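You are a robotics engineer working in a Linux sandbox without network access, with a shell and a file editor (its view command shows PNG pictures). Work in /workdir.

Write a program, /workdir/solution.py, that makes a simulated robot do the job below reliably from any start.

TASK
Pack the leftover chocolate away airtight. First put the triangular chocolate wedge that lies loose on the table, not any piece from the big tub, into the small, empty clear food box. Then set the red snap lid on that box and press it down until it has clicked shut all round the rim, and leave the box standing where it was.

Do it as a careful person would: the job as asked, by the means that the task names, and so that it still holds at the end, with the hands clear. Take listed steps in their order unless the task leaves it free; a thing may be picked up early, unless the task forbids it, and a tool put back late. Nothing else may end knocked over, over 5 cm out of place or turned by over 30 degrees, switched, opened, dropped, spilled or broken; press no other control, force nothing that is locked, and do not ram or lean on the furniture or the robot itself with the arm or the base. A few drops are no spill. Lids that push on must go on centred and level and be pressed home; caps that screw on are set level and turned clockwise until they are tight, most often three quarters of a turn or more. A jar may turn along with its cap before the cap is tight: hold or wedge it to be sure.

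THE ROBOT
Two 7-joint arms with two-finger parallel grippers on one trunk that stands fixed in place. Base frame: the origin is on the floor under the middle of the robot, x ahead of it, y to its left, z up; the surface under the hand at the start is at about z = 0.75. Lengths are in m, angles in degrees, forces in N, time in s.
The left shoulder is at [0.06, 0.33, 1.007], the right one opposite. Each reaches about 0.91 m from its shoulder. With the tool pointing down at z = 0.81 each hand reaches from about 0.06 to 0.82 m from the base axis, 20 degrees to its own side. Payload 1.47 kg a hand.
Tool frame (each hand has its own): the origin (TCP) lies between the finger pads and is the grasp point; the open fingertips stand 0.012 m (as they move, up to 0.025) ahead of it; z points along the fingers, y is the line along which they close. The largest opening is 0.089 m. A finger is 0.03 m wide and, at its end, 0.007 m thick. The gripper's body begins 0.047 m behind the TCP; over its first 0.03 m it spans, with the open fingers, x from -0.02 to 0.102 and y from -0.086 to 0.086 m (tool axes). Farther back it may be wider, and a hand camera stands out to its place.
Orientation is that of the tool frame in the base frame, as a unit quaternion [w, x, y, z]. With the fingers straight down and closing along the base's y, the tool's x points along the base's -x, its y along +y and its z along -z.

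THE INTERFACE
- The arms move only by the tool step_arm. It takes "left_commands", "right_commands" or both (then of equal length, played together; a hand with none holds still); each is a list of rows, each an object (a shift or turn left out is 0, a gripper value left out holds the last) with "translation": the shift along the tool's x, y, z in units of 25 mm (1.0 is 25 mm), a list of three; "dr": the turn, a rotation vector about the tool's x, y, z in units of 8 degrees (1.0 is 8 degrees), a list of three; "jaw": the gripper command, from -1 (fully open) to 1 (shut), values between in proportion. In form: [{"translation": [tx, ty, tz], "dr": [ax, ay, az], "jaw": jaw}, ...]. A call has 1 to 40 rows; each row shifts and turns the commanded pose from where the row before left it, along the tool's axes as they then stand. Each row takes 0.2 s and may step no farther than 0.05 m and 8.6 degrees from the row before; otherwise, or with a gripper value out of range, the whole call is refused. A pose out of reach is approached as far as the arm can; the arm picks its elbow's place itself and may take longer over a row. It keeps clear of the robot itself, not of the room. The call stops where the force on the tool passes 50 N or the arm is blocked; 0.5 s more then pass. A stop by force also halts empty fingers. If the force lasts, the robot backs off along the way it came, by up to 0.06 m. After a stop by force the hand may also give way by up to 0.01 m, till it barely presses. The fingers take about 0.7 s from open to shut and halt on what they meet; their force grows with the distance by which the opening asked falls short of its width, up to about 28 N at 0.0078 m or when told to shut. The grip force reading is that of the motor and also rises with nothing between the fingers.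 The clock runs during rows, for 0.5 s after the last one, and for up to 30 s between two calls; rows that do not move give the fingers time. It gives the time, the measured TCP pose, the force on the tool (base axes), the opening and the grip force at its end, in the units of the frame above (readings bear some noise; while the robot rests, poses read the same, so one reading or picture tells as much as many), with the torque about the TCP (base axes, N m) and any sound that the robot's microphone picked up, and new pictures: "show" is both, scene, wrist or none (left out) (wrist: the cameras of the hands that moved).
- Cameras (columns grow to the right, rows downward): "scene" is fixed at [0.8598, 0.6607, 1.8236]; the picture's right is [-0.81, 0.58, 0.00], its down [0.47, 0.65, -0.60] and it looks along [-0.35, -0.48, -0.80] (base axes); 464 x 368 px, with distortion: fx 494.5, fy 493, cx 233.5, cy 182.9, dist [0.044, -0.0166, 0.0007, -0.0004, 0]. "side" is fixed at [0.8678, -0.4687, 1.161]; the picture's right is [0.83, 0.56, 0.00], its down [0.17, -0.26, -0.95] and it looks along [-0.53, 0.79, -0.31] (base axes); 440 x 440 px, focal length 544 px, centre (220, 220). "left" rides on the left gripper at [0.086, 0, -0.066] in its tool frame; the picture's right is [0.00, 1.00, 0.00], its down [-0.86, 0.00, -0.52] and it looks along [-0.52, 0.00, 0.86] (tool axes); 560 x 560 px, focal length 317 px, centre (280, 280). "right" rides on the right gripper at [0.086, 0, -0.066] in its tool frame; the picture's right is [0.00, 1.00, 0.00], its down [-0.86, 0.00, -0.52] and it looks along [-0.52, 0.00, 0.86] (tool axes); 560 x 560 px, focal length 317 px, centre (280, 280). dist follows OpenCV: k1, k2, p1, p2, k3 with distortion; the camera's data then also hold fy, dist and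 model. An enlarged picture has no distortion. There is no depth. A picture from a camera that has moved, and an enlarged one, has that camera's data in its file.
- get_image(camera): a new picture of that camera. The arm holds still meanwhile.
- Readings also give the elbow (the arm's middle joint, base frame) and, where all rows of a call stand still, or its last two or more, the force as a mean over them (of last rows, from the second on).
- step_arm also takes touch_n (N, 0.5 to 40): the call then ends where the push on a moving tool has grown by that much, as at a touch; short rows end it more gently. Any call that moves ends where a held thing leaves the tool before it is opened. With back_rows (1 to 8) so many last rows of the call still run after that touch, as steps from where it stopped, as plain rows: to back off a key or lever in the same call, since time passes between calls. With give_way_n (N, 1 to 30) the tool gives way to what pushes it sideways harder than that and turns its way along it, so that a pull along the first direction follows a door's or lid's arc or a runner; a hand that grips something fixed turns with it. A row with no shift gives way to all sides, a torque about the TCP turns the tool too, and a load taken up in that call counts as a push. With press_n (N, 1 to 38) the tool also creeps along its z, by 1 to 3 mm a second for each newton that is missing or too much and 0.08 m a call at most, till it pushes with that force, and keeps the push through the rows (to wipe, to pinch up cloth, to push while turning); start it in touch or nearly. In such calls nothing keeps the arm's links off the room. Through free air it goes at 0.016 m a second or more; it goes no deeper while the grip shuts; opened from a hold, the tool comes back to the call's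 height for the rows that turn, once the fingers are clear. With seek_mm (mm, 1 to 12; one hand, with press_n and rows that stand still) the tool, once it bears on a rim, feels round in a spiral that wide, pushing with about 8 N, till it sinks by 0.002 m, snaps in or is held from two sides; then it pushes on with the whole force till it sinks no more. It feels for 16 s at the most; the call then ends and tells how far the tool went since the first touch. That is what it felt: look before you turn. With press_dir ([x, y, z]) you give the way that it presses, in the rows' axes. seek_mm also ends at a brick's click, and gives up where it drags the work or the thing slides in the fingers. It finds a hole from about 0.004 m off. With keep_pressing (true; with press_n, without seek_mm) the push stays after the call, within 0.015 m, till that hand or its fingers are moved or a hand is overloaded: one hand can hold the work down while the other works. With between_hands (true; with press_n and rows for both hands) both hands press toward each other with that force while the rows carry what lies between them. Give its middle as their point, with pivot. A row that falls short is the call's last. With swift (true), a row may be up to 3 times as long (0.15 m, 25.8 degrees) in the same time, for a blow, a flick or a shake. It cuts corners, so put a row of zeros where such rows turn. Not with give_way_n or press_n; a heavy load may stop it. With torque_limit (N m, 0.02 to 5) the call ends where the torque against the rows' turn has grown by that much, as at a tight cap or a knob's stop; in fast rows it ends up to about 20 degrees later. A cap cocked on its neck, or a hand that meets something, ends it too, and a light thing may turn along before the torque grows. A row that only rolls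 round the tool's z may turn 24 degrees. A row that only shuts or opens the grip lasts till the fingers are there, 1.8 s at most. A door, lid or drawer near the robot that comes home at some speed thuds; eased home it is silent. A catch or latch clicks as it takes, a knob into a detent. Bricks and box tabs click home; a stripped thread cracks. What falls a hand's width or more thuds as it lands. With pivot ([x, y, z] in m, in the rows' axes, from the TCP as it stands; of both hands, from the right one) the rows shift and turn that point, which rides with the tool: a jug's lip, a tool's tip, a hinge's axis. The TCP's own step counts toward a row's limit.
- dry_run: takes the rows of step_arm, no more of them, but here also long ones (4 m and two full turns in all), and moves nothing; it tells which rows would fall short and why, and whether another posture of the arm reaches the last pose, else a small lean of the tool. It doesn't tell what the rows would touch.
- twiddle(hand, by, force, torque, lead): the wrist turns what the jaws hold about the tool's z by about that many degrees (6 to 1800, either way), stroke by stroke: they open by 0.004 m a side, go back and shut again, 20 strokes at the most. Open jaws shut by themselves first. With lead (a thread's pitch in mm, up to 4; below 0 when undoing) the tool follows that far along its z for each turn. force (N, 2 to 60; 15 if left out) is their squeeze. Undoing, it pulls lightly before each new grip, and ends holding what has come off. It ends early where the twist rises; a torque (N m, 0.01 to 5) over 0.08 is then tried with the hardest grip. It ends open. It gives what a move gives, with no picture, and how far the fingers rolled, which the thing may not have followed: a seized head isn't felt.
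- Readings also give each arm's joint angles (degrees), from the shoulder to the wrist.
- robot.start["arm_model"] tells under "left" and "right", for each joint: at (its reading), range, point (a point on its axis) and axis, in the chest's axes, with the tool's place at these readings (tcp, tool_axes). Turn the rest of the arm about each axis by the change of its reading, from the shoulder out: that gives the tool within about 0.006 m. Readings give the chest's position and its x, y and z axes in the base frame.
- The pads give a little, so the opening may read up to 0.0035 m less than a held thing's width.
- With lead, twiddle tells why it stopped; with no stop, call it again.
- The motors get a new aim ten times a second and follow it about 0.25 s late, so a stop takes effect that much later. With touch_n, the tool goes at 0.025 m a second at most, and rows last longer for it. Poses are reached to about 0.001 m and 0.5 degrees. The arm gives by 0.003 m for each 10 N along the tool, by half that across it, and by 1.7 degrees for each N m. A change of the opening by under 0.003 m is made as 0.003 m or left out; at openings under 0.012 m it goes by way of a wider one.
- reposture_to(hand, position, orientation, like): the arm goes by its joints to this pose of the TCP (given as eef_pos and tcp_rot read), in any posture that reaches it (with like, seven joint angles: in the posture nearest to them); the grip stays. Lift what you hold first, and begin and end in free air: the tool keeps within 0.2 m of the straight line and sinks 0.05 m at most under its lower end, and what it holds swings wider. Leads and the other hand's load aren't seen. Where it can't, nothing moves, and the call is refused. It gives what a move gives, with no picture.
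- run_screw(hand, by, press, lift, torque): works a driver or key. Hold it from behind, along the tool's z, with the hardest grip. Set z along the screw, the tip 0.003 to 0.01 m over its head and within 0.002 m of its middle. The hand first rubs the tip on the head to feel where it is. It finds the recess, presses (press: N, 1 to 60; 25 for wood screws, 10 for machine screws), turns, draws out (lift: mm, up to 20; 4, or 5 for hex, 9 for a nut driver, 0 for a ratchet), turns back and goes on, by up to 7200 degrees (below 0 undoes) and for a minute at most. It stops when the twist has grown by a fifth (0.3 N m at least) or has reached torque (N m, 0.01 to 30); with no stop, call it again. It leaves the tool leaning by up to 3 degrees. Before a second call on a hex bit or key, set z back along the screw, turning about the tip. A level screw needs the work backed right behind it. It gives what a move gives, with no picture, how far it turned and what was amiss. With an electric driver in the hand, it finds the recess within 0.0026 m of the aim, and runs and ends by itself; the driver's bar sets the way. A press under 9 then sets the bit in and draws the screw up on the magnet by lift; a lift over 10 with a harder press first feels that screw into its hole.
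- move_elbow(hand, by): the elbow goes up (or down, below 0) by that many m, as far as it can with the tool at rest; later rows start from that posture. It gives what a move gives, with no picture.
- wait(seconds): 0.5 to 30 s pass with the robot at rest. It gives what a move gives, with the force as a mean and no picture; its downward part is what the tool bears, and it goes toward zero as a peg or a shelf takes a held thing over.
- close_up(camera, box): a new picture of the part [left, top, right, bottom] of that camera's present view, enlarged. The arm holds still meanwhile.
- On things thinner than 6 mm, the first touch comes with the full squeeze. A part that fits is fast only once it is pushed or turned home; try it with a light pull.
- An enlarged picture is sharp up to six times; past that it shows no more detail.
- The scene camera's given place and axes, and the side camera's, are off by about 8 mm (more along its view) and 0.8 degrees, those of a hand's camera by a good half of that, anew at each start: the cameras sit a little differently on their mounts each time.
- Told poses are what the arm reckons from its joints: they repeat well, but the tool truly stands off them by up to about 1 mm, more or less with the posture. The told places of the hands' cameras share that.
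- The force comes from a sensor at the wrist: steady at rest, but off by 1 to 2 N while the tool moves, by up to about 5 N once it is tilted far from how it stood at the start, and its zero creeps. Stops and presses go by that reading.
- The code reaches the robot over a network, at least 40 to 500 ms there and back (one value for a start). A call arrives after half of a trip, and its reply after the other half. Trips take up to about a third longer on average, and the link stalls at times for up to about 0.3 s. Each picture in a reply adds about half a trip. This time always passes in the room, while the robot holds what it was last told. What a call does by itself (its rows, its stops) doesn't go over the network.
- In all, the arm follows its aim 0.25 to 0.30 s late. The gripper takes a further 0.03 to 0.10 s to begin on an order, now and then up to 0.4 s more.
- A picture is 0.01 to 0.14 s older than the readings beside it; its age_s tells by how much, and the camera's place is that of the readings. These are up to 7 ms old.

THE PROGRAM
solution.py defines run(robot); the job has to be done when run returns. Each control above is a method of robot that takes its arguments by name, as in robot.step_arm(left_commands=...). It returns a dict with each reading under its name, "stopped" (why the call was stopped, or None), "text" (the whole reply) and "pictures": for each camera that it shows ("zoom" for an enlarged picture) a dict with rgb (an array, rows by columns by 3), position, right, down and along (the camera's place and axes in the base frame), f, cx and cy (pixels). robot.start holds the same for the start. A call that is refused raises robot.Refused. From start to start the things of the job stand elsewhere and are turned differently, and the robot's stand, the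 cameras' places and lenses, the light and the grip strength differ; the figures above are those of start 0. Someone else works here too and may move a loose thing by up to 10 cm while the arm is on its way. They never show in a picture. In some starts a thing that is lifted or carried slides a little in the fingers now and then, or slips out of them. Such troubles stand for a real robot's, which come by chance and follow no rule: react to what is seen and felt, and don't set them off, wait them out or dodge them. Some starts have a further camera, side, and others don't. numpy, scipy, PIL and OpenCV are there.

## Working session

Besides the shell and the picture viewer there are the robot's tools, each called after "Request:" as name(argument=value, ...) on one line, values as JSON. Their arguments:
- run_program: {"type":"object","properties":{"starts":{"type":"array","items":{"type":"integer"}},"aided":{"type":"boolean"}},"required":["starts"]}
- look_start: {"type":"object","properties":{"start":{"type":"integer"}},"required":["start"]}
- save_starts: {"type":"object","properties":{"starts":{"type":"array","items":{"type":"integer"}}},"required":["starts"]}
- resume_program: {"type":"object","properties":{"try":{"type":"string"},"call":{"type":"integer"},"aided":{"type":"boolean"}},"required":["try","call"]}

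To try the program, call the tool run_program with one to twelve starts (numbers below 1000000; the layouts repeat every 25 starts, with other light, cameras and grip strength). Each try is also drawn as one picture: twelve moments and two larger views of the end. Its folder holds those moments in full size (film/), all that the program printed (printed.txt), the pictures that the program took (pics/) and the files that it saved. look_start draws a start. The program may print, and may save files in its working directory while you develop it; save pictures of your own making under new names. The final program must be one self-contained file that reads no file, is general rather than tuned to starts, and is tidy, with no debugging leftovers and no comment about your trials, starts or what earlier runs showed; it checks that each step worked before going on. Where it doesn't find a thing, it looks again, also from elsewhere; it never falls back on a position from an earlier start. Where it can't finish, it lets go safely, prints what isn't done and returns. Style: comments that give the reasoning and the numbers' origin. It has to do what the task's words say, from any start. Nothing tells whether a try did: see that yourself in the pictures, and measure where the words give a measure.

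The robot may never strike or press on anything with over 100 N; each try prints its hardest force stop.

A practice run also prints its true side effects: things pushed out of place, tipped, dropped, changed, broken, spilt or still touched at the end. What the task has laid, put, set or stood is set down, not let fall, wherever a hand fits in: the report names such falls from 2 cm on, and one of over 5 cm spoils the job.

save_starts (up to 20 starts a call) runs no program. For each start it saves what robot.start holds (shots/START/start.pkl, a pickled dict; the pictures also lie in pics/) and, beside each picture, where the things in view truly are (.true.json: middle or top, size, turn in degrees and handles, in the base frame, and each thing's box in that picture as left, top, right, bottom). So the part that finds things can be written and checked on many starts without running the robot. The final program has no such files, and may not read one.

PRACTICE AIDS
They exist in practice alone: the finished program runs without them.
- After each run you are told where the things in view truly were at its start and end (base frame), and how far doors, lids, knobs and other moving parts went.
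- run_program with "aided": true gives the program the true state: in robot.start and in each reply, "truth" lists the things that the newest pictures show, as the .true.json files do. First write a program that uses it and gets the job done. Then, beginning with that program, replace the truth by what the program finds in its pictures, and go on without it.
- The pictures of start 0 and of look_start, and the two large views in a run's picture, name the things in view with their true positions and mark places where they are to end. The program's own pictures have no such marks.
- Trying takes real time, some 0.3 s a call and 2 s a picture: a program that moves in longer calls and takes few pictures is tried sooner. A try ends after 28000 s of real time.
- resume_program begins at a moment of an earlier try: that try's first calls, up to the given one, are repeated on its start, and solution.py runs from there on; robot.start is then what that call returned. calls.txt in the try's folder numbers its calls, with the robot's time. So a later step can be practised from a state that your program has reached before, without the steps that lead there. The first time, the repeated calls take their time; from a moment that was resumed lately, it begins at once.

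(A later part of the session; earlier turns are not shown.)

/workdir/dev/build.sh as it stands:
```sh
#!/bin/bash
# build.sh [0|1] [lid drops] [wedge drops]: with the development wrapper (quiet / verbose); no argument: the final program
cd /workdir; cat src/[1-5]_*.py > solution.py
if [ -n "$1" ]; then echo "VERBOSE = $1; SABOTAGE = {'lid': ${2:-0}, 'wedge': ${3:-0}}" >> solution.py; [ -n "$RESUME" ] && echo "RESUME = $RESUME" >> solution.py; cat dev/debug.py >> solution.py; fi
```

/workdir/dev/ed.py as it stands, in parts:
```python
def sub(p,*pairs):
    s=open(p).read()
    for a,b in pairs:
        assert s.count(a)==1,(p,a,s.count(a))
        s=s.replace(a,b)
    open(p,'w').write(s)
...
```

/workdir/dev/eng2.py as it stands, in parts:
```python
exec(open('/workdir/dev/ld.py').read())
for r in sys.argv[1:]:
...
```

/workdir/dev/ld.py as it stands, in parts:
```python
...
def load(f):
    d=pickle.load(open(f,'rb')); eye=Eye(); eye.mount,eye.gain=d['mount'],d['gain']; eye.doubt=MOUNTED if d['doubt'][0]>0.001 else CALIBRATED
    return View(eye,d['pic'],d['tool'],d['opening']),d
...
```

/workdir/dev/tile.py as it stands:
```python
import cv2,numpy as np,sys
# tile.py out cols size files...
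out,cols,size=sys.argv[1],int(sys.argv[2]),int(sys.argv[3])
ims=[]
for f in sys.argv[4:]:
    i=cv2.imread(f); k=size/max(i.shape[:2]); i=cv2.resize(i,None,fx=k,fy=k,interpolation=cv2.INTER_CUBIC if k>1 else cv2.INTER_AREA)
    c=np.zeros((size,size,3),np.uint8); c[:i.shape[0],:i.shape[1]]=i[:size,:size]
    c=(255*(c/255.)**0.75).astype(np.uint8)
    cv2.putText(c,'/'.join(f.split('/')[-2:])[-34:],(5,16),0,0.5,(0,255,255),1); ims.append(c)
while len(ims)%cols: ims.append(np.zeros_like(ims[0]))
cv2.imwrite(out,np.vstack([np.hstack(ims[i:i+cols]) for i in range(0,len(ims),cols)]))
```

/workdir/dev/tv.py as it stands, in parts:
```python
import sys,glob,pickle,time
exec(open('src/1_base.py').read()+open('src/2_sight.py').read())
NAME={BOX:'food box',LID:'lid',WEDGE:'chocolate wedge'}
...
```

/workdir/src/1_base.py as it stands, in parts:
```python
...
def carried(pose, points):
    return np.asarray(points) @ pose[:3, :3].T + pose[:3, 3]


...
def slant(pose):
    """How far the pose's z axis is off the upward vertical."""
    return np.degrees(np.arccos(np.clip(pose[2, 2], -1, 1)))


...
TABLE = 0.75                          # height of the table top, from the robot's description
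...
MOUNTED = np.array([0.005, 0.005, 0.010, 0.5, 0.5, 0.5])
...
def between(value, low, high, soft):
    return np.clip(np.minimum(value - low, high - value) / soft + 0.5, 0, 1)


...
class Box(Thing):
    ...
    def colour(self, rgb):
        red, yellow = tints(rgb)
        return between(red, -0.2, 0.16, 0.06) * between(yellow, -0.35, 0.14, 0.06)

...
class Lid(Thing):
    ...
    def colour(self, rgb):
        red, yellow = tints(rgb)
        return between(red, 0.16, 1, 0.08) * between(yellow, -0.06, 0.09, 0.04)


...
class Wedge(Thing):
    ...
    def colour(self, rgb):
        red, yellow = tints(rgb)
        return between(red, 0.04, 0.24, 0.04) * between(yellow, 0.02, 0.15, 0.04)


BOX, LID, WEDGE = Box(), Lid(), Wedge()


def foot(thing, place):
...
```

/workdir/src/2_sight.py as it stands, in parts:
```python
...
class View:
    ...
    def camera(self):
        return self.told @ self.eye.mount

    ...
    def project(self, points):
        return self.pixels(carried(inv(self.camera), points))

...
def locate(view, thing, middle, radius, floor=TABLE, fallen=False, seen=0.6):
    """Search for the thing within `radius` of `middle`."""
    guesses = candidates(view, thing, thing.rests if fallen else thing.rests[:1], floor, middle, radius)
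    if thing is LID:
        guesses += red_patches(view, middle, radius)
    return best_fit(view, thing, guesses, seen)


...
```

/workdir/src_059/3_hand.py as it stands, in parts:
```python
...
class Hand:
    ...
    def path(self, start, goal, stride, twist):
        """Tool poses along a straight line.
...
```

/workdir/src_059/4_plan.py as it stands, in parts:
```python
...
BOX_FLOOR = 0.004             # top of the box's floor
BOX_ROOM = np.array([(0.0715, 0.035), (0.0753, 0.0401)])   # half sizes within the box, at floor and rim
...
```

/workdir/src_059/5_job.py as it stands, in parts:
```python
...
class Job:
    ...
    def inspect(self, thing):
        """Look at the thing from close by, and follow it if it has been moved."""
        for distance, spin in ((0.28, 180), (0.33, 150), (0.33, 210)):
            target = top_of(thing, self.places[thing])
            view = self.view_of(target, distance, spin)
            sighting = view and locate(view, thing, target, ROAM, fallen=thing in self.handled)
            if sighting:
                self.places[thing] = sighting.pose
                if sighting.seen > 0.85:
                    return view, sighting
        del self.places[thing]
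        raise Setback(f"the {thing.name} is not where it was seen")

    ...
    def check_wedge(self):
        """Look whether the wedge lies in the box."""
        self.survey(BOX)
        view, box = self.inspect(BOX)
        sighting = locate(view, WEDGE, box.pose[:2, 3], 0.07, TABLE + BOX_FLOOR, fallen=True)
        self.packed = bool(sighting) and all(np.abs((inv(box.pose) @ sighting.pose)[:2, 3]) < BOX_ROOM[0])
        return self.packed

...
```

```bash
cd /workdir && cat dev/debug.py && dev/build.sh 0 1 2 && ls runs | tail -8
```

```text
# ======================================================================= development only
import pickle, sys, traceback
_D = dict(truth={}, n=0, t=0, depth=0, verbose=VERBOSE)
_NAME = {BOX: 'food box', LID: 'lid', WEDGE: 'chocolate wedge'}
_log = open('log.txt', 'w')
def _say(*a, loud=False):
    print(*a, file=_log, flush=True)
    if loud or _D['verbose']: print(*a)
def _see(reply):
    tr = reply.get('truth') or []
    for t in (tr if isinstance(tr, list) else tr.get('things', [])):
        if t['name'] not in _NAME.values(): continue
        old = _D['truth'].get(t['name'])
        if old and norm(np.subtract(old['centre'], t['centre'])) > 0.012 and t['name'] not in _D.get('held', ()) and not (t['centre'][2] > old['centre'][2] + 0.05):
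            _say(f"   TRUTH t={_D['t']} {t['name']} {old['centre']} {old['yaw']} -> {t['centre']} {t['yaw']} tilt {t['tilt']}", loud=t['name'] != _D.get('slipped'))
        _D['truth'][t['name']] = t
    if tr and not any(h.opening < 0.07 and h.pose[2, 3] < 0.83 for h in _D.get('hands', ())): _D['held'] = set()
    for h in _D.get('hands', ()):
        if h.load: _D.setdefault('held', set()).add(_NAME[h.load.thing])
    _D['t'] = reply.get('t', _D['t']); _D['reply'] = reply
    if reply.get('heard'): _say(f"   heard t={_D['t']} {reply['heard']}", loud='snap' not in str(reply['heard']))
    return reply
class _Spy:
    def __init__(self, robot): self.r = robot; self.start = _see(robot.start); self.Refused = robot.Refused
    def __getattr__(self, name): return lambda **k: _see(getattr(self.r, name)(**k))
_init = Job.__init__
def init(self, robot):
    _init(self, robot); _D['hands'] = self.hands
Job.__init__ = init
_look = Hand.look
def look(self, *a):
    v = _look(self, *a); _D['n'] += 1; v.n = _D['n']
    pic = list(_D['reply']['pictures'].values())[0]
    pickle.dump(dict(pic=pic, tool=self.pose, opening=self.opening, mount=self.eye.mount, doubt=self.eye.doubt, gain=self.eye.gain,
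                     truth=dict(_D['truth']), load=self.load and (self.load.thing.name, self.load.pose)), open(f'v{v.n:02d}.pkl', 'wb'))
    return v
Hand.look = look
def _err(thing, s):
    o = f"{thing.name} seen {s.seen:.2f} sup {s.support:.2f} col {s.colour:.2f} at {np.round(s.pose[:3, 3], 4)} yaw {bearing(s.pose[:3, 0]):.1f} tilt {slant(s.pose):.1f}"
    t = _D['truth'].get(_NAME[thing])
    if t:
        c = carried(s.pose, {BOX: [0, 0, 0.0305], LID: [0, 0, 0.0183], WEDGE: [0.0073, 0.003, 0.0113]}[thing])
        o += f" err {np.round(1000 * (c - t['centre']), 1)} {(bearing(s.pose[:3, 0]) - t['yaw'] + 90) % 180 - 90:.1f} truetilt {t['tilt']}"
    return o
def _draw(view, thing, s):
    f = f'o{view.n:02d}.png'
    im = getattr(view, 'im', None)
    if im is None:
        im = view.im = (255 * (np.clip(view.rgb, 0, 255)[..., ::-1] / 255) ** 0.8).astype(np.uint8).copy(); im[view.free == 0] //= 2
    if s:
        rel = inv(view.told @ s.mount) @ s.pose
        for q in view.pixels(carried(rel, outline(thing.parts, lambda p: view.pixels(carried(rel, p)), 0.003)[0])):
            cv2.circle(im, tuple(np.round(q).astype(int).tolist()), 1, (0, 255, 0) if convincing(s, 0.25) else (255, 0, 255), -1)
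    cv2.imwrite(f.replace('png', 'jpg'), im)
_fit, _locate = fit, locate
def fit(views, thing, *a, **k):
    s = _fit(views, thing, *a, **k)
    if not _D['depth']:
        _say(f" v{views[-1].n} {sys._getframe(1).f_code.co_name[:9]}", _err(thing, s), f"mount {np.round(1000 * s.mount[:3, 3], 1)} {np.round(turn_of(s.mount), 2)}" if len(views) > 1 else '')
        _draw(views[-1], thing, s)
    return s
def locate(view, thing, *a, **k):
    _D['depth'] += 1
    s = _locate(view, thing, *a, **k)
    _D['depth'] -= 1
    _say(f" v{view.n} locate", _err(thing, s) if s else thing.name + ' NONE'); _draw(view, thing, s)
    return s
_follow = follow
def follow(view, thing, *a, **k):
    _D['depth'] += 1
    s = _follow(view, thing, *a, **k)
    _D['depth'] -= 1
    _say(f" v{view.n} follow", _err(thing, s) if s else thing.name + ' NONE'); _draw(view, thing, s)
    return s
_pm = plan_move
def plan_move(*a, **k):
    p = _pm(*a, **k)
    if p: _say(f" plan {p.hand.side} cost {p.grip.cost:.1f} tool tilt {180 - slant(p.grip.pose):.0f} at {np.round(p.grip.pose[:3, 3], 3)} relay {p.relay}")
    return p
_feel = Hand.feel
def feel(self, goal, *a, **k):
    r = _feel(self, goal, *a, **k)
    _say(f"  feel {r} t={_D['t']} z {self.pose[2, 3]:.4f} short {1000 * (self.pose[2, 3] - goal[2, 3]):.1f} F {_D['reply'][self.side + '_wrist_force']} w {self.opening}")
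    return r
Hand.feel = feel
_Setback_init = Setback.__init__
def _si(self, *a):
    _Setback_init(self, *a); _say(f"  SETBACK t={_D['t']} v{_D['n']}", *a, loud='slipped' not in a[0] or not _D['truth'])
Setback.__init__ = _si
for _name in ('take', 'let_go', 'press', 'set_down'):
    def _wrap(f, name):
        def g(self, *a, **k):
            _say(f"{name} t={_D['t']} {self.hand.side}", *[getattr(x, 'name', x) for x in a if not isinstance(x, np.ndarray)]); return f(self, *a, **k)
        return g
    setattr(Job, _name, _wrap(getattr(Job, _name), _name))
_run = run
def run(robot):
    global print
    _p = print
    print = lambda *a, **k: None if str(a[0]).startswith('Setback') else _p(*a, **k)
    try: _run(_Spy(robot))
    except Exception: _p(traceback.format_exc()[-600:])
    _say(f"end t={_D['t']} pictures {_D['n']}", *[f"{n[-3:]} {t['centre']} {t['yaw']}" for n, t in _D['truth'].items() if n == 'lid'], loud=True)
_play = Hand.play
def play(self, rows, **k):
    cmd = getattr(self, '_cmd', None); before = self.pose
    if cmd is None: cmd = self.pose
    for r in rows: cmd = cmd @ shift(*np.multiply(r.get('translation', [0, 0, 0]), 0.025)) @ turn(*np.multiply(r.get('dr', [0, 0, 0]), 8))
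    self._cmd = None
    r = _play(self, rows, **k)
    if not r and 'press_n' not in k: self._cmd = cmd
    _say(f"     mv {len(rows)} d {np.round(1000 * (self.pose - before)[:3, 3], 1)} off {np.round(1000 * (self.pose - cmd)[:3, 3], 1)} {np.round(turn_of(self.pose @ inv(cmd)), 2)} {'STOP' if r else ''} at {np.round(self.pose[:3, 3], 4)} w {self.opening} Fz {_D['reply'][self.side + '_wrist_force'][2]} t {_D['t']}") if not _D['verbose'] else 0
    return r
Hand.play = play
_unwind = Hand.unwind
def unwind(self):
    _unwind(self); self._cmd = self.home
Hand.unwind = unwind
_play2 = Hand.play
def play(self, rows, **k):
    rng = _D.setdefault('rng', np.random.default_rng(int(abs(self.pose).sum() * 1e6)))
    if self.load and SABOTAGE[self.load.thing.name] > 0 and not k and len(rows) > 3:
        level = sum(norm(r["translation"][:2]) for r in rows) > 1
        if level and rng.random() < 0.6:
            SABOTAGE[self.load.thing.name] -= 1
            cut = int(np.clip(len(rows) - 2 - rng.integers(0, 9), 1, len(rows) - 2))
            rows = [dict(r) for r in rows[:cut + 2]]
            rows[cut]['jaw'] = 1 - 2 * (self.opening + 0.012) / 0.089
            _say(f"  sabotage at row {cut}")
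            rows += [STILL, STILL, {'jaw': 1}]
    return _play2(self, rows, **k)
Hand.play = play
_inspect = Job.inspect
def inspect(self, thing):
    n = _D.get('slips', 0) != _D.get('told', 0)
    try: return _inspect(self, thing)
    finally:
        if n:
            _D['told'] = _D['slips']; b = _D['truth'].get('food box'); t = _D['truth'].get(_D['slipped'])
            if b and t:
                rel = turn(z=-b['yaw'])[:3, :3] @ np.subtract(t['centre'], b['centre'])
                _say(f"   FELL rel {np.round(rel[:2], 3)} z {t['centre'][2]} yaw {(t['yaw'] - b['yaw'] + 90) % 180 - 90:.0f} tilt {t['tilt']} box {b['centre'][:2]} {b['yaw']}", loud=True)
Job.inspect = inspect
_slip = Slip.__init__
def slip(self, thing, pose):
    _D['slips'] = _D.get('slips', 0) + 1; _D['slipped'] = _NAME[thing]; _slip(self, thing, pose)
Slip.__init__ = slip

if 'RESUME' in globals():
    _si0 = _Spy.__init__
    def _si1(self, robot):
        _si0(self, robot); st = pickle.load(open(f'/workdir/shots/{RESUME[0]}/start.pkl', 'rb'))
        self.start = {**st, **{k: v for k, v in robot.wait(seconds=0.5).items() if k != 'pictures'}}
    _Spy.__init__ = _si1
    _init0 = Job.__init__
    def init(self, robot):
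        _init0(self, robot); self.packed = True; self.handled = {LID}
        self.origins[LID] = shift(*RESUME[1], TABLE) @ turn(z=-90)
        for h in self.hands: h.unwound = True
    Job.__init__ = init
057_start122
058_start104
059_start125
059_start130
059_start132
059_start137
059_start140
059_start142
```

Request:
run_program(starts=[130,201,208,216], aided=true)

```text
start 130: the program ran to its end; ended at 266 s after 120 calls; force stops 0; side effects: none; picture: runs/060_start130/film.png
truly, at the start (base frame, m): chocolate wedge middle [0.697, 0.175, 0.761], turned 101.0 degrees; food box middle [0.516, 0.154, 0.78], turned -151.0 degrees; lid middle [0.6, -0.037, 0.768], turned -90.0 degrees
truly, at the end (base frame, m): chocolate wedge middle [0.525, 0.16, 0.765], turned 104.0 degrees; food box middle [0.519, 0.152, 0.78], turned -151.0 degrees
   TRUTH t=110.1 lid [0.601, -0.037, 0.768] -90.0 -> [0.567, 0.045, 0.768] 8.0 tilt 0
   FELL rel [0.008 0.12 ] z 0.768 yaw -21 tilt 0 box [0.516, 0.154] -151.0
   FELL rel [0.    0.007] z 0.816 yaw -1 tilt 10 box [0.516, 0.154] -151.0
Done: the wedge is in the box and the lid has clicked shut.
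end t=265.7 pictures 28 lid [0.519, 0.152, 0.809] 29.0

start 201: the program ran to its end; ended at 223 s after 107 calls; force stops 0; side effects: none; picture: runs/060_start201/film.png
truly, at the start (base frame, m): chocolate wedge middle [0.627, 0.454, 0.761], turned -30.0 degrees; food box middle [0.594, 0.235, 0.78], turned 159.0 degrees; lid middle [0.6, -0.104, 0.768], turned -90.0 degrees
truly, at the end (base frame, m): chocolate wedge middle [0.606, 0.238, 0.765], turned 53.0 degrees; food box middle [0.596, 0.235, 0.78], turned 159.0 degrees; lid middle [0.596, 0.235, 0.809], turned -21.0 degrees
truly, parts that move: gas knob turns from 0 (shut) to 170 (open) degrees: 0 at the start, 0 to 0 on the way, 0 at the end; cartridge lever slides from 0 (shut) to 34 (open) mm: 34 at the start, 34 to 34 on the way, 34 at the end; cartridge cover turns from 0 (shut) to 100 (open) degrees: -0 at the start, -0 to -0 on the way, -0 at the end
   TRUTH t=104.5 lid [0.602, -0.105, 0.768] -91.0 -> [0.588, 0.086, 0.768] -20.0 tilt 0
   FELL rel [-0.048  0.141] z 0.768 yaw 1 tilt 0 box [0.594, 0.235] 159.0
Done: the wedge is in the box and the lid has clicked shut.
end t=223.1 pictures 24 lid [0.596, 0.235, 0.809] -21.0

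start 208: the program ran to its end; ended at 228 s after 116 calls; force stops 0; side effects: none; picture: runs/060_start208/film.png
truly, at the start (base frame, m): chocolate wedge middle [0.525, 0.477, 0.761], turned -11.0 degrees; food box middle [0.734, 0.251, 0.78], turned -82.0 degrees; lid middle [0.65, -0.098, 0.768], turned -90.0 degrees
truly, at the end (base frame, m): chocolate wedge middle [0.679, 0.361, 0.761], turned 11.0 degrees; food box middle [0.737, 0.25, 0.78], turned -82.0 degrees
   TRUTH t=52.6 chocolate wedge [0.525, 0.477, 0.761] -11.0 -> [0.679, 0.361, 0.761] 11.0 tilt 0
   FELL rel [-0.117 -0.039] z 0.761 yaw -87 tilt 0 box [0.734, 0.251] -82.0
   TRUTH t=84.3 lid [0.651, -0.098, 0.768] -90.0 -> [0.661, -0.04, 0.768] -86.0 tilt 0
   FELL rel [ 0.278 -0.113] z 0.768 yaw -4 tilt 0 box [0.734, 0.251] -82.0
   FELL rel [ 0.233 -0.098] z 0.768 yaw -2 tilt 0 box [0.734, 0.251] -82.0
Done: the wedge is in the box and the lid has clicked shut.
end t=227.6 pictures 27 lid [0.737, 0.25, 0.809] -82.0

start 216: the program ran to its end; ended at 296 s after 125 calls; force stops 0; side effects: none; picture: runs/060_start216/film.png
truly, at the start (base frame, m): chocolate wedge middle [0.765, 0.42, 0.761], turned -65.0 degrees; food box middle [0.667, 0.127, 0.78], turned -163.0 degrees; lid middle [0.65, -0.102, 0.768], turned -90.0 degrees
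truly, at the end (base frame, m): chocolate wedge middle [0.681, 0.138, 0.765], turned 65.0 degrees; food box middle [0.669, 0.124, 0.78], turned -163.0 degrees
truly, parts that move: gas knob turns from 0 (shut) to 170 (open) degrees: 0 at the start, 0 to 0 on the way, 0 at the end; cartridge lever slides from 0 (shut) to 34 (open) mm: 34 at the start, 34 to 34 on the way, 34 at the end; cartridge cover turns from 0 (shut) to 100 (open) degrees: -0 at the start, -0 to -0 on the way, -0 at the end
   TRUTH t=59.2 chocolate wedge [0.764, 0.419, 0.761] -65.0 -> [0.683, 0.231, 0.761] 78.0 tilt 180
   FELL rel [-0.046 -0.096] z 0.761 yaw 61 tilt 180 box [0.667, 0.126] -163.0
  SETBACK t=69.8 v9 no hand can bring the wedge to the box
  SETBACK t=111.5 v15 the wedge has moved
Done: the wedge is in the box and the lid has clicked shut.
end t=295.9 pictures 31 lid [0.669, 0.124, 0.809] -163.0
```

```bash
cd /workdir && grep -v "^     mv" runs/060_start208/log.txt | head -40; ls runs/060_start208; echo; grep -v "^     mv" runs/060_start216/log.txt | head -70
```

```text
take t=0.0 left wedge
 v1 locate box seen 1.00 sup 0.94 col 1.00 at [0.7409 0.264  0.75  ] yaw 97.7 tilt 0.0 err [ 6.9 13.   0.5] -0.3 truetilt 0
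 v1 locate lid NONE
 v1 locate wedge seen 1.00 sup 1.00 col 0.94 at [0.5127 0.4783 0.75  ] yaw -10.7 tilt 0.0 err [-4.6  2.9  0.3] 0.3 truetilt 0
 v2 locate lid seen 1.00 sup 1.00 col 1.00 at [ 0.6571 -0.101   0.7504] yaw 90.2 tilt 2.1 err [ 6.4 -3.1  0.7] 0.2 truetilt 0
 plan left cost 0.0 tool tilt 0 at [-0.001  0.01   0.025] relay False
 v3 locate box seen 1.00 sup 0.92 col 1.00 at [0.7303 0.2553 0.75  ] yaw 98.4 tilt 0.0 err [-3.7  4.3  0.5] 0.4 truetilt 0
 v4 calibrate box seen 1.00 sup 0.92 col 1.00 at [0.7339 0.25   0.75  ] yaw 98.2 tilt 0.0 err [-0.1 -1.   0.5] 0.2 truetilt 0 mount [ 2.4 -2.6 -3.7] [0.1  0.16 0.15]
 v5 calibrate box seen 1.00 sup 0.90 col 1.00 at [0.7342 0.2504 0.75  ] yaw 98.2 tilt 0.0 err [ 0.2 -0.6  0.5] 0.2 truetilt 0 mount [ 1.7 -2.3 -3.6] [0.14 0.22 0.13]
 v6 locate wedge seen 1.00 sup 1.00 col 0.88 at [0.5169 0.4755 0.75  ] yaw -10.6 tilt 0.0 err [-0.4  0.1  0.3] 0.4 truetilt 0
 plan left cost 0.0 tool tilt 0 at [-0.001  0.01   0.025] relay False
  feel False t=42.9 z 0.8200 short -0.3 F [0.1, -0.2, 0.2] w 0.078
 v7 confirm wedge seen 1.00 sup 1.00 col 0.95 at [0.5172 0.4754 0.75  ] yaw -10.5 tilt 0.0 err [-0.   0.   0.3] 0.5 truetilt 0 
  feel False t=48.2 z 0.7771 short 1.8 F [0.0, -0.3, 0.2] w 0.078
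 v8 confirm wedge seen 1.00 sup 1.00 col 0.99 at [0.5171 0.4755 0.75  ] yaw -10.5 tilt 0.0 err [-0.2  0.1  0.3] 0.5 truetilt 0 
  sabotage at row 16
   TRUTH t=52.6 chocolate wedge [0.525, 0.477, 0.761] -11.0 -> [0.679, 0.361, 0.761] 11.0 tilt 0
  SETBACK t=58.0 v8 the wedge slipped out of the fingers
 v9 locate box seen 1.00 sup 0.92 col 1.00 at [0.7338 0.2502 0.75  ] yaw 98.3 tilt 0.0 err [-0.2 -0.8  0.5] 0.3 truetilt 0
   FELL rel [-0.117 -0.039] z 0.761 yaw -87 tilt 0 box [0.734, 0.251] -82.0
 v9 locate wedge seen 1.00 sup 0.76 col 1.00 at [0.7505 0.3072 0.7714] yaw -88.4 tilt 90.0 err [ 82.9 -56.8   3.2] 80.6 truetilt 0
take t=61.6 left lid
 plan left cost 0.2 tool tilt 0 at [0.    0.042 0.049] relay False
 v10 locate lid seen 0.94 sup 1.00 col 1.00 at [ 0.6501 -0.0982  0.7512] yaw 90.3 tilt 0.5 err [-0.1 -0.3  1.5] 0.3 truetilt 0
 plan left cost 0.0 tool tilt 0 at [0.    0.042 0.049] relay False
  feel False t=73.9 z 0.8444 short -0.1 F [0.3, -0.4, 0.1] w 0.0279
 v11 confirm lid seen 0.90 sup 0.97 col 1.00 at [ 0.6495 -0.0981  0.7502] yaw 90.2 tilt 0.5 err [-0.6  0.1  0.5] 0.2 truetilt 0 
  feel False t=76.6 z 0.8061 short 0.6 F [0.4, -0.3, 0.1] w 0.0279
  feel True t=80.4 z 0.7978 short 5.3 F [0.3, -0.2, 1.0] w 0.0279
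 v12 confirm lid seen 0.76 sup 0.97 col 0.98 at [ 0.649  -0.0988  0.7499] yaw 90.3 tilt 0.2 err [-1.  -0.7  0.2] 0.3 truetilt 0 
  sabotage at row 21
   TRUTH t=84.3 lid [0.651, -0.098, 0.768] -90.0 -> [0.661, -0.04, 0.768] -86.0 tilt 0
  SETBACK t=86.3 v12 the lid slipped out of the fingers
 v13 locate lid seen 1.00 sup 1.00 col 1.00 at [ 0.6614 -0.0401  0.7511] yaw 94.3 tilt 0.3 err [ 0.3 -0.2  1.4] 0.3 truetilt 0
   FELL rel [ 0.278 -0.113] z 0.768 yaw -4 tilt 0 box [0.734, 0.251] -82.0
take t=91.1 left lid
 plan left cost 0.0 tool tilt 0 at [0.    0.042 0.049] relay False
 v14 locate lid seen 0.96 sup 1.00 col 1.00 at [ 0.661  -0.0405  0.7512] yaw 94.3 tilt 0.3 err [-0.  -0.6  1.5] 0.3 truetilt 0
 plan left cost 0.0 tool tilt 0 at [0.    0.042 0.049] relay False
  feel False t=100.1 z 0.8445 short -0.2 F [0.2, -0.8, 0.2] w 0.0279
calls.txt
film
film.png
log.txt
o01.jpg
o02.jpg
o03.jpg
o04.jpg
o05.jpg
o06.jpg
o07.jpg
o08.jpg
o09.jpg
o10.jpg
o11.jpg
o12.jpg
o13.jpg
o14.jpg
o15.jpg
o16.jpg
o17.jpg
o18.jpg
o19.jpg
o20.jpg
o21.jpg
o22.jpg
o23.jpg
o24.jpg
o25.jpg
o26.jpg
o27.jpg
pics
printed.txt
solution.py
v01.pkl
v02.pkl
v03.pkl
v04.pkl
v05.pkl
v06.pkl
v07.pkl
v08.pkl
v09.pkl
v10.pkl
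v11.pkl
v12.pkl
v13.pkl
v14.pkl
v15.pkl
v16.pkl
v17.pkl
v18.pkl
v19.pkl
v20.pkl
v21.pkl
v22.pkl
v23.pkl
v24.pkl
v25.pkl
v26.pkl
v27.pkl

take t=0.0 left wedge
 v1 locate box seen 1.00 sup 0.99 col 1.00 at [0.663  0.1201 0.75  ] yaw 17.7 tilt 0.0 err [-4.  -6.9  0.5] 0.7 truetilt 0
 v1 locate lid NONE
 v1 locate wedge seen 1.00 sup 0.99 col 0.90 at [0.7549 0.4225 0.75  ] yaw -65.0 tilt 0.0 err [-4.3 -2.9  0.3] -0.0 truetilt 0
 v2 locate lid seen 1.00 sup 1.00 col 1.00 at [ 0.6509 -0.1009  0.7484] yaw 90.3 tilt 1.6 err [ 0.4  0.9 -1.3] 0.3 truetilt 0
 plan left cost 0.0 tool tilt 0 at [-0.001  0.01   0.025] relay False
 v3 locate box seen 1.00 sup 0.95 col 1.00 at [0.6635 0.1222 0.75  ] yaw 17.3 tilt 0.0 err [-3.5 -4.8  0.5] 0.3 truetilt 0
 v4 calibrate box seen 1.00 sup 0.92 col 0.99 at [0.6672 0.1272 0.75  ] yaw 17.7 tilt 0.0 err [0.2 0.2 0.5] 0.7 truetilt 0 mount [-4.8  3.6 -7.1] [ 0.84  0.34 -0.37]
 v5 calibrate box seen 1.00 sup 0.91 col 0.99 at [0.6675 0.1271 0.75  ] yaw 17.9 tilt 0.0 err [0.5 0.1 0.5] 0.9 truetilt 0 mount [-7.   3.2 -7. ] [ 0.8   0.78 -0.55]
 v6 locate wedge seen 1.00 sup 1.00 col 0.80 at [0.7593 0.4254 0.75  ] yaw -63.9 tilt 0.0 err [0.2 0.2 0.3] 1.1 truetilt 0
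 plan left cost 0.0 tool tilt 0 at [-0.001  0.01   0.025] relay False
  feel False t=50.0 z 0.8208 short 0.5 F [0.0, -0.3, 0.2] w 0.078
 v7 confirm wedge seen 1.00 sup 0.99 col 0.97 at [0.7573 0.4264 0.75  ] yaw -63.8 tilt 0.0 err [-1.7  1.2  0.3] 1.2 truetilt 0 
  feel False t=55.8 z 0.7745 short -0.8 F [0.0, -0.2, 0.3] w 0.078
 v8 confirm wedge seen 1.00 sup 0.99 col 0.94 at [0.7565 0.4267 0.75  ] yaw -63.7 tilt 0.0 err [-2.6  1.5  0.3] 1.3 truetilt 0 
  sabotage at row 18
   TRUTH t=59.2 chocolate wedge [0.764, 0.419, 0.761] -65.0 -> [0.683, 0.231, 0.761] 78.0 tilt 180
  SETBACK t=65.4 v8 the wedge slipped out of the fingers
 v9 locate box seen 0.87 sup 0.97 col 1.00 at [0.6676 0.1266 0.75  ] yaw 18.0 tilt 0.0 err [0.6 0.6 0.5] 1.0 truetilt 0
   FELL rel [-0.046 -0.096] z 0.761 yaw 61 tilt 180 box [0.667, 0.126] -163.0
 v9 locate wedge NONE
take t=69.8 left wedge
  SETBACK t=69.8 v9 no hand can bring the wedge to the box
 v10 locate box seen 1.00 sup 0.97 col 1.00 at [0.6702 0.1208 0.75  ] yaw 17.5 tilt 0.0 err [ 3.2 -5.2  0.5] 0.5 truetilt 0
 v11 locate box seen 1.00 sup 0.95 col 1.00 at [0.6655 0.1244 0.75  ] yaw 17.5 tilt 0.0 err [-1.5 -1.6  0.5] 0.5 truetilt 0
 v11 locate wedge NONE
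take t=81.9 right wedge
 v12 locate lid seen 1.00 sup 0.99 col 1.00 at [ 0.6554 -0.1006  0.7514] yaw 90.7 tilt 0.8 err [5.2 1.5 1.7] 0.7 truetilt 0
 v12 locate wedge seen 1.00 sup 1.00 col 0.97 at [0.6805 0.227  0.773 ] yaw 78.8 tilt 180.0 err [1.9 2.6 0.7] 0.8 truetilt 180
 plan left cost 0.0 tool tilt 180 at [-0.001 -0.011 -0.004] relay False
 v13 locate wedge seen 1.00 sup 1.00 col 0.89 at [0.6795 0.2247 0.773 ] yaw 78.7 tilt 180.0 err [0.9 0.3 0.7] 0.7 truetilt 180
 plan left cost 0.0 tool tilt 180 at [-0.001 -0.011 -0.004] relay False
  feel False t=105.8 z 0.8214 short -0.2 F [-0.1, -0.1, 0.2] w 0.0721
 v14 confirm wedge seen 1.00 sup 0.85 col 0.91 at [0.6785 0.2261 0.773 ] yaw 79.0 tilt 180.0 err [-0.2  1.6  0.7] 1.0 truetilt 180 
  feel False t=111.5 z 0.7779 short 1.3 F [0.0, 0.1, 0.3] w 0.0721
 v15 confirm wedge seen 1.00 sup 0.57 col 0.52 at [0.678 0.227 0.773] yaw 78.6 tilt 180.0 err [-0.6  2.6  0.7] 0.6 truetilt 180 
  SETBACK t=111.5 v15 the wedge has moved
 v16 locate box seen 1.00 sup 0.96 col 1.00 at [0.6675 0.1267 0.75  ] yaw 18.0 tilt 0.0 err [0.5 0.7 0.5] 1.0 truetilt 0
 v16 locate wedge NONE
take t=117.5 left wedge
 plan left cost 0.0 tool tilt 180 at [-0.001 -0.011 -0.004] relay False
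 v17 locate wedge seen 1.00 sup 1.00 col 0.87 at [0.6795 0.2247 0.773 ] yaw 78.6 tilt 180.0 err [0.9 0.2 0.7] 0.6 truetilt 180
 plan left cost 0.0 tool tilt 180 at [-0.001 -0.011 -0.004] relay False
  feel False t=131.2 z 0.8217 short 0.1 F [-0.1, 0.0, 0.5] w 0.0721
 v18 confirm wedge seen 1.00 sup 1.00 col 0.96 at [0.6803 0.2238 0.773 ] yaw 78.7 tilt 180.0 err [ 1.7 -0.6  0.7] 0.7 truetilt 180 
  feel False t=136.8 z 0.7755 short -1.1 F [0.0, 0.4, 0.2] w 0.0721
 v19 confirm wedge seen 0.87 sup 1.00 col 1.00 at [0.6809 0.2233 0.773 ] yaw 78.9 tilt 180.0 err [ 2.2 -1.1  0.7] 0.9 truetilt 180 
 v20 look_past wedge seen 0.62 sup 0.98 col 0.94 at [0.6777 0.1292 0.8468] yaw 75.3 tilt 179.0 err [ 2.3 -2.6 -0.6] 0.3 truetilt 180 
 v20 follow box seen 0.64 sup 0.88 col 0.96 at [0.6681 0.1255 0.75  ] yaw 18.0 tilt 0.0 err [ 1.1 -0.5  0.5] 1.0 truetilt 0
  feel True t=156.2 z 0.7804 short 3.9 F [-0.4, 0.0, 1.3] w 0.0529
let_go t=156.2 left
 v21 locate box seen 1.00 sup 0.95 col 1.00 at [0.6674 0.1265 0.75  ] yaw 18.0 tilt 0.0 err [0.4 0.5 0.5] 1.0 truetilt 0
 v21 locate wedge seen 1.00 sup 0.98 col 0.84 at [0.6743 0.134  0.777 ] yaw 65.8 tilt 180.0 err [ 1.1 -0.6  0.7] 0.8 truetilt 180
take t=167.9 left lid
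 plan left cost 0.1 tool tilt 0 at [0.    0.042 0.049] relay False
 v22 locate lid seen 1.00 sup 1.00 col 1.00 at [ 0.6512 -0.102   0.7508] yaw 90.7 tilt 0.5 err [1.  0.  1.1] 0.7 truetilt 0
 plan left cost 0.0 tool tilt 0 at [0.    0.042 0.049] relay False
  feel False t=181.3 z 0.8436 short -0.3 F [0.0, 0.1, 1.0] w 0.0284
 v23 confirm lid seen 0.88 sup 1.00 col 1.00 at [ 0.6508 -0.1019  0.7508] yaw 90.6 tilt 0.9 err [ 1.  -0.1  1.1] 0.6 truetilt 0 
  feel False t=184.4 z 0.8073 short 0.6 F [0.1, 0.0, 0.8] w 0.0284
  feel True t=188.9 z 0.7986 short 4.9 F [0.0, 0.0, 1.7] w 0.0284
 v24 confirm lid seen 0.68 sup 1.00 col 0.99 at [ 0.6508 -0.1023  0.7507] yaw 90.6 tilt 1.2 err [ 1.1 -0.5  1. ] 0.6 truetilt 0 
 v25 look_past lid seen 0.52 sup 0.97 col 1.00 at [0.6754 0.1058 0.831 ] yaw 18.7 tilt 9.1 err [-0.6 -0.5  0.1] 0.7 truetilt 11 
 v25 follow box seen 0.27 sup 0.93 col 1.00 at [0.6662 0.1267 0.75  ] yaw 18.0 tilt 0.0 err [-0.8  0.7  0.5] 1.0 truetilt 0
  feel False t=204.7 z 0.8511 short -0.0 F [-0.1, -0.1, 0.1] w 0.0121
  feel False t=206.5 z 0.8451 short -0.0 F [0.3, -0.2, 0.0] w 0.0121
  feel False t=207.8 z 0.8453 short 0.2 F [0.2, 0.4, -0.3] w 0.0121
  feel False t=210.2 z 0.8433 short -1.1 F [0.1, 0.0, 0.0] w 0.0121
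  feel True t=213.1 z 0.8422 short 1.8 F [0.2, -0.1, 1.3] w 0.0121
 v26 look_past lid seen 0.53 sup 1.00 col 1.00 at [0.6662 0.1254 0.7945] yaw 17.9 tilt 0.7 err [-0.8 -0.3 -0.2] 0.9 truetilt 2 
```

```bash
cd /workdir && python dev/tile.py view/a.png 2 560 runs/060_start208/o09.jpg runs/060_start216/o15.jpg; cat dev/ld.py; cat dev/tflip.py | head -40
```

```text
import sys,glob,pickle,time,json
exec(''.join(open(f).read() for f in sorted(glob.glob('/workdir/src/[1-5]_*.py'))))
np.set_printoptions(precision=4,suppress=True)
def load(f):
    d=pickle.load(open(f,'rb')); eye=Eye(); eye.mount,eye.gain=d['mount'],d['gain']; eye.doubt=MOUNTED if d['doubt'][0]>0.001 else CALIBRATED
    return View(eye,d['pic'],d['tool'],d['opening']),d
def show(v): return (255*(np.clip(v.rgb,0,255)[...,::-1]/255)**0.6).astype(np.uint8).copy()
def draw(view,thing,pose,im,col=(0,255,0),mount=None):
    rel=inv(view.camera if mount is None else view.told@mount)@pose
    P,N=outline(thing.parts,lambda part:view.pixels(carried(rel,part)),0.003)
    for q in view.pixels(carried(rel,P)): cv2.circle(im,tuple(np.round(q).astype(int).tolist()),1,col,-1)
exec(open('dev/tp.py').read().split("if __name__")[0])
rng=np.random.default_rng(0); R_=[]
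for s in range(25):
    H,P=layout(s); o=f'{s:2d} box {P[BOX][0,3]:.2f} {P[BOX][1,3]:.2f}'
    for k in range(6):
        side=rng.choice([1,-1])
        while True:
            p=P[BOX]@shift(rng.uniform(-.03,.03),side*rng.uniform(0.10,0.16),LID_TOP)@turn(z=rng.uniform(-25,25))@turn(x=180)
            if gap_to(BOX,P[BOX],carried(p,LID.parts[0]))>0: break
        Q={BOX:P[BOX],LID:p}
        pl=plan_relay(H,H,LID,Q,[],P[LID]); R_.append((bool(pl),p[0,3]))
        o+=f' | {p[0,3]:.2f} {p[1,3]:5.2f} '+(pl.hand.side[0]+str(pl.grip.cost) if pl else 'NO')
    print(o,flush=True)
R_=np.array(R_); print(R_[:,0].mean(),R_[R_[:,1]<0.72,0].mean())
```

View /workdir/view/a.png

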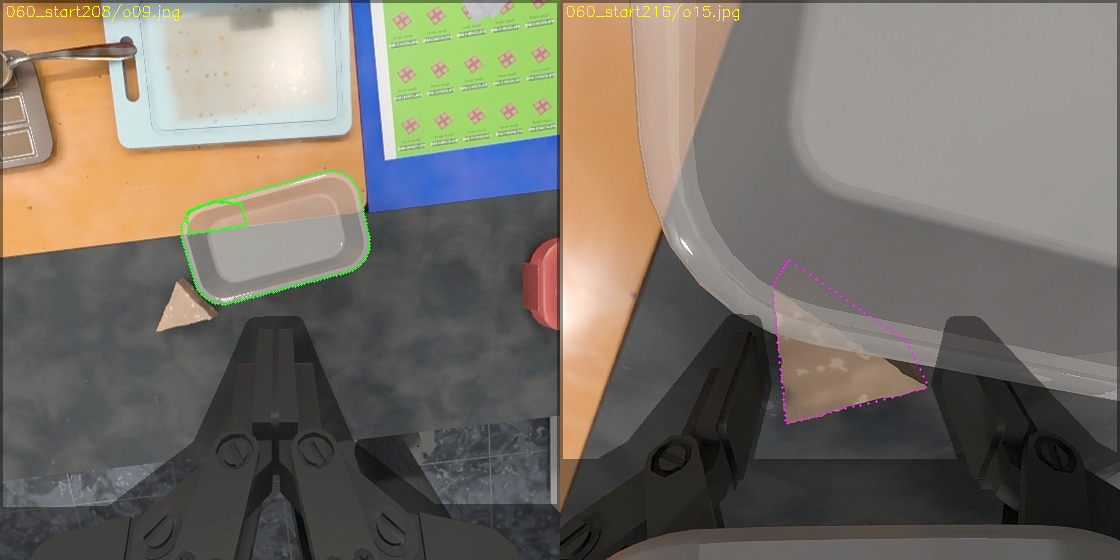

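```bash
cd /workdir && cat > dev/tinbox.py <<'EOF'
exec(open('/workdir/dev/ld.py').read())
import re,os
part=int(sys.argv[1]); jobs=[]; seen=set()
for d in sorted(glob.glob('runs/0[456]*_start*'),reverse=True):
    if not os.path.exists(d+'/log.txt'): continue
    s=d.split('start')[1]
    if s in seen: continue
    seen.add(s)
    L=open(d+'/log.txt').read()
    vs=re.findall(r' v(\d+) locate box seen',L)
    for n in vs:
        f=f'{d}/v{int(n):02d}.pkl'
        jobs.append(f)
for f in jobs[part::2]:
    v,d=load(f)
    T=d['truth']
    if 'food box' not in T or 'chocolate wedge' not in T: continue
    b,w=T['food box'],T['chocolate wedge']
    if abs(norm(v.camera[:3,3]-b['centre'])-0.31)>0.05: continue
    box=locate(v,BOX,b['centre'],0.03)
    if not box: continue
    if v.eye.doubt is MOUNTED: v.eye.mount=box.mount
    inside=norm(np.subtract(w['centre'],b['centre'])[:2])<0.05
    s=locate(v,WEDGE,box.pose[:2,3],0.07,TABLE+BOX_FLOOR,fallen=True)
    if s:
        c=np.abs(carried(inv(box.pose)@s.pose,WEDGE.parts[0])[:,:2]).max(0)-BOX_ROOM[1]
        print('IN ' if inside else 'OUT',f[5:],f'sup {s.support:.2f} col {s.colour:.2f} seen {s.seen:.2f} over {1000*c.max():.1f} slant {slant(s.pose):.0f} err {1000*norm(carried(s.pose,[0.0073,0.003,0.0113])-w["centre"]):.0f}',flush=True)
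    else: print('IN ' if inside else 'OUT',f[5:],'none',flush=True)
EOF
export OMP_NUM_THREADS=1 OPENBLAS_NUM_THREADS=1
(timeout 550 python dev/tinbox.py 0 > /tmp/i0.txt 2>&1 &) ; timeout 550 python dev/tinbox.py 1 > /tmp/i1.txt 2>&1; sleep 15; cat /tmp/i0.txt /tmp/i1.txt | grep -c "OUT.*none"; cat /tmp/i0.txt /tmp/i1.txt | grep  "OUT" | grep -v none;  cat /tmp/i0.txt /tmp/i1.txt | grep  "^IN" | sort -k4,4n | head -14; cat /tmp/i0.txt /tmp/i1.txt | grep -c "^IN"; cat /tmp/i0.txt /tmp/i1.txt | grep  "^IN" | sort -k10,10nr | head -3; tail -2 /tmp/i0.txt
```

```text
48
OUT 060_start208/v03.pkl sup 0.73 col 1.00 seen 1.00 over 9.7 slant 90 err 288
OUT 052_start111/v03.pkl sup 0.79 col 0.95 seen 1.00 over 14.2 slant 180 err 206
OUT 060_start208/v09.pkl sup 0.76 col 1.00 seen 1.00 over 13.1 slant 90 err 101
OUT 046_start108/v03.pkl sup 0.74 col 0.99 seen 1.00 over 11.5 slant 90 err 289
IN  059_start125/v10.pkl sup 0.86 col 0.67 seen 1.00 over -10.3 slant 0 err 1
IN  054_start115/v10.pkl sup 0.88 col 0.70 seen 1.00 over -9.0 slant 0 err 2
IN  044_start18/v10.pkl sup 0.89 col 0.66 seen 1.00 over -11.5 slant 0 err 1
IN  046_start108/v10.pkl sup 0.89 col 0.80 seen 1.00 over -10.4 slant 0 err 0
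IN  054_start118/v10.pkl sup 0.89 col 0.75 seen 1.00 over -11.3 slant 0 err 2
IN  052_start109/v10.pkl sup 0.92 col 0.67 seen 1.00 over -11.4 slant 0 err 1
IN  054_start114/v10.pkl sup 0.93 col 0.68 seen 1.00 over -11.1 slant 0 err 1
IN  044_start15/v10.pkl sup 0.95 col 0.87 seen 1.00 over -9.5 slant 0 err 1
IN  052_start111/v10.pkl sup 0.95 col 0.67 seen 1.00 over -10.5 slant 0 err 1
IN  060_start201/v10.pkl sup 0.95 col 0.68 seen 1.00 over -12.2 slant 0 err 2
IN  041_start10/v10.pkl sup 0.96 col 0.67 seen 1.00 over -10.2 slant 0 err 2
IN  041_start9/v11.pkl sup 0.96 col 0.68 seen 1.00 over -10.4 slant 0 err 11
IN  046_start119/v10.pkl sup 0.96 col 0.68 seen 1.00 over -11.3 slant 0 err 1
IN  054_start113/v10.pkl sup 0.96 col 0.67 seen 1.00 over -10.2 slant 0 err 1
60
IN  060_start216/v21.pkl sup 0.98 col 0.84 seen 1.00 over -7.0 slant 180 err 1
IN  054_start115/v10.pkl sup 0.88 col 0.70 seen 1.00 over -9.0 slant 0 err 2
IN  052_start103/v10.pkl sup 0.99 col 0.77 seen 1.00 over -9.4 slant 0 err 2
IN  040_start5/v10.pkl sup 1.00 col 0.85 seen 1.00 over -9.6 slant 0 err 1
IN  040_start0/v10.pkl sup 0.99 col 0.73 seen 1.00 over -10.6 slant 0 err 1
```

```bash
cd /workdir && cat > /tmp/c.py <<'EOF'
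exec(open('/workdir/dev/ld.py').read())
ims=[]
for f in ['059_start125/v10','054_start115/v10','044_start18/v10','052_start109/v10','054_start114/v10','052_start111/v10','060_start201/v10','041_start9/v11']:
    v,d=load('runs/'+f+'.pkl'); w=d['truth']['chocolate wedge']
    c=v.project(np.array(w['centre'])).astype(int)
    crop=v.rgb[c[1]-60:c[1]+60,c[0]-60:c[0]+60]
    a=cv2.resize(np.clip(crop,0,255)[...,::-1].astype(np.uint8),None,fx=2.2,fy=2.2)
    b=cv2.resize(np.dstack([WEDGE.colour(crop)*255]*3).astype(np.uint8),None,fx=2.2,fy=2.2)
    ims.append(np.hstack([a,b]))
cv2.imwrite('view/a.png',np.vstack([np.hstack(ims[i:i+2]) for i in range(0,8,2)]))
EOF
python /tmp/c.py
```

```text
(no output)
```

View /workdir/view/a.png

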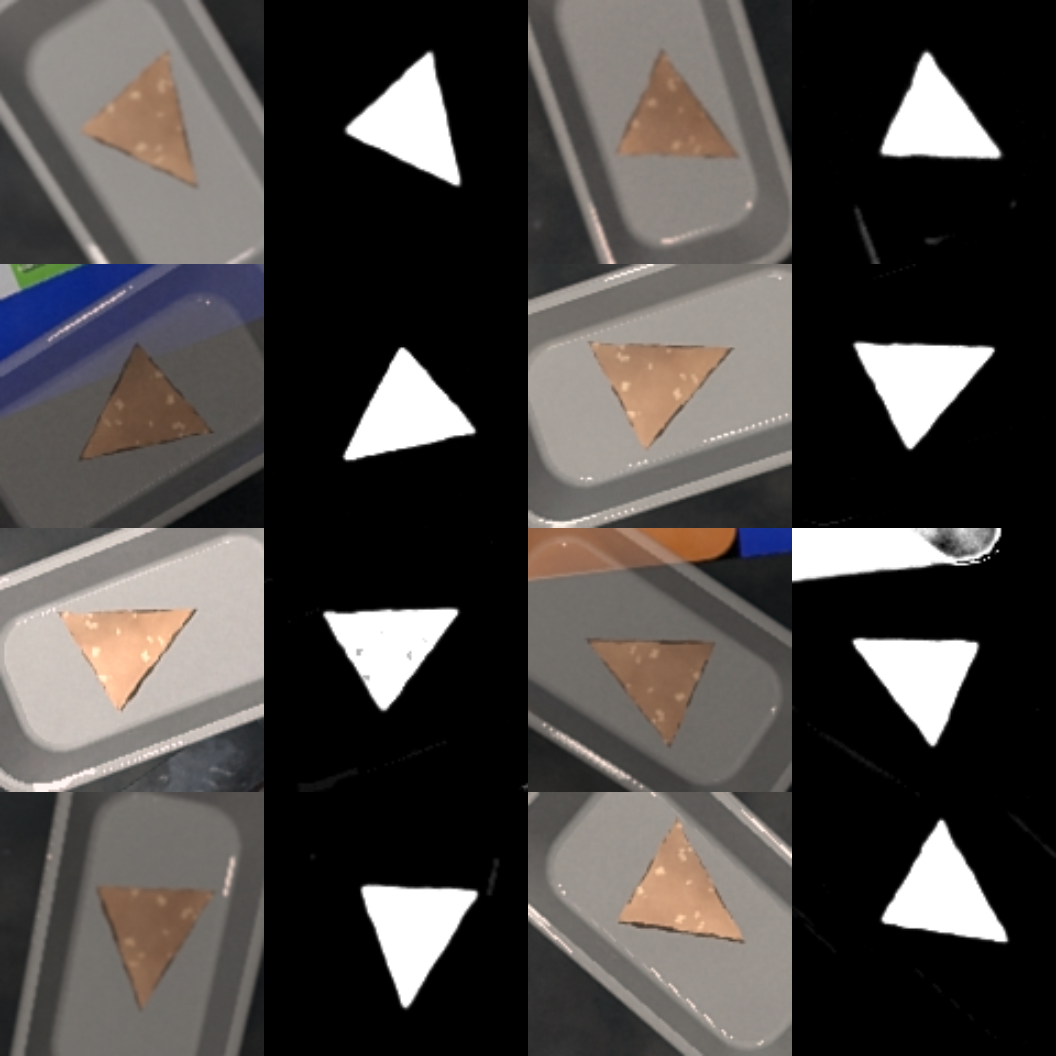

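```bash
cd /workdir && cp -r src src_060 && python - <<'EOF'
exec(open('dev/ed.py').read())
sub('src/5_job.py',
('''        """Look whether the wedge lies in the box."""
''','''        """Look whether the wedge lies in the box.

        Seen through the wall, the table top is as tan as the wedge, so a match counts only if all its
        corners are within the rim."""
'''),
('''        self.packed = bool(sighting) and all(np.abs((inv(box.pose) @ sighting.pose)[:2, 3]) < BOX_ROOM[0])
''','''        if sighting:
            corners = carried(inv(box.pose) @ sighting.pose, WEDGE.parts[0])
            self.packed = np.all(np.abs(corners[:, :2]) < BOX_ROOM[1] + 0.003)
'''))
sub('src/1_base.py',
('''        return between(red, 0.04, 0.24, 0.04) * between(yellow, 0.02, 0.15, 0.04)
''','''        return between(red, 0.04, 0.24, 0.04) * between(yellow, 0.02, 0.15, 0.04)

    def suits(self, near, middle, deep):
        """Next to its sharp corners, the deep samples fall beyond the far side."""
        return np.maximum(self.colour(near), self.colour(deep))
'''))
EOF
cat dev/tsurvey.py; export OMP_NUM_THREADS=1 OPENBLAS_NUM_THREADS=1
(timeout 550 python dev/tinbox.py 0 > /tmp/i0.txt 2>&1 &) ; timeout 550 python dev/tinbox.py 1 > /tmp/i1.txt 2>&1; sleep 15; cat /tmp/i0.txt /tmp/i1.txt | grep -c "OUT.*none"; cat /tmp/i0.txt /tmp/i1.txt | grep  "OUT" | grep -v none;  cat /tmp/i0.txt /tmp/i1.txt | grep  "^IN" | sort -k6,6n | head -4; cat /tmp/i0.txt /tmp/i1.txt | grep -c "^IN"
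```

```text
exec(open('dev/ld.py').read())
import multiprocessing as mp
NAME={BOX:'food box',LID:'lid',WEDGE:'chocolate wedge'}
def one(f):
    v,d=load(f); out=[]
    if d['tool'][2,3]<1.05: return out
    st=STATIONS[0 if d['tool'][1,3]>0.1 else 1]
    for th in (BOX,LID,WEDGE):
        t=d['truth'].get(NAME[th])
        gs=candidates(v,th,th.rests[:1],TABLE,st[1:3],0.3)
        ss=[fit([v],th,g,th.freedom,0.01) for g in gs]
        tr=np.array(t['centre'][:2]) if t else np.array([9,9.])
        for s in ss:
            out.append((f[5:],th.name,norm(s.pose[:2,3]-tr)<0.03,s.seen,s.support,s.colour,tuple(s.pose[:2,3].round(2))))
    return out
fs=sorted(glob.glob('runs/0[3-9][0-9]_*/v0[12].pkl'))
with mp.Pool(2) as p: R=sum(p.map(one,fs),[])
for n in ('box','lid','wedge'):
    bad=sorted([r for r in R if r[1]==n and not r[2] and r[3]>0.6],key=lambda r:-min(r[4]/0.65,r[5]/0.6))
    print(n,len(fs),[(r[0],round(r[3],2),round(r[4],2),round(r[5],2),r[6]) for r in bad[:4]])
48
OUT 060_start208/v03.pkl sup 0.73 col 1.00 seen 1.00 over 9.7 slant 90 err 288
OUT 052_start111/v03.pkl sup 0.79 col 0.99 seen 1.00 over 14.2 slant 180 err 206
OUT 060_start208/v09.pkl sup 0.76 col 1.00 seen 1.00 over 13.1 slant 90 err 101
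OUT 046_start108/v03.pkl sup 0.74 col 1.00 seen 1.00 over 11.5 slant 90 err 289
IN  052_start109/v10.pkl sup 0.92 col 0.78 seen 1.00 over -11.4 slant 0 err 1
IN  059_start125/v10.pkl sup 0.86 col 0.79 seen 1.00 over -10.3 slant 0 err 1
IN  041_start10/v10.pkl sup 0.96 col 0.80 seen 1.00 over -10.2 slant 0 err 2
IN  052_start111/v10.pkl sup 0.95 col 0.80 seen 1.00 over -10.5 slant 0 err 1
60
```

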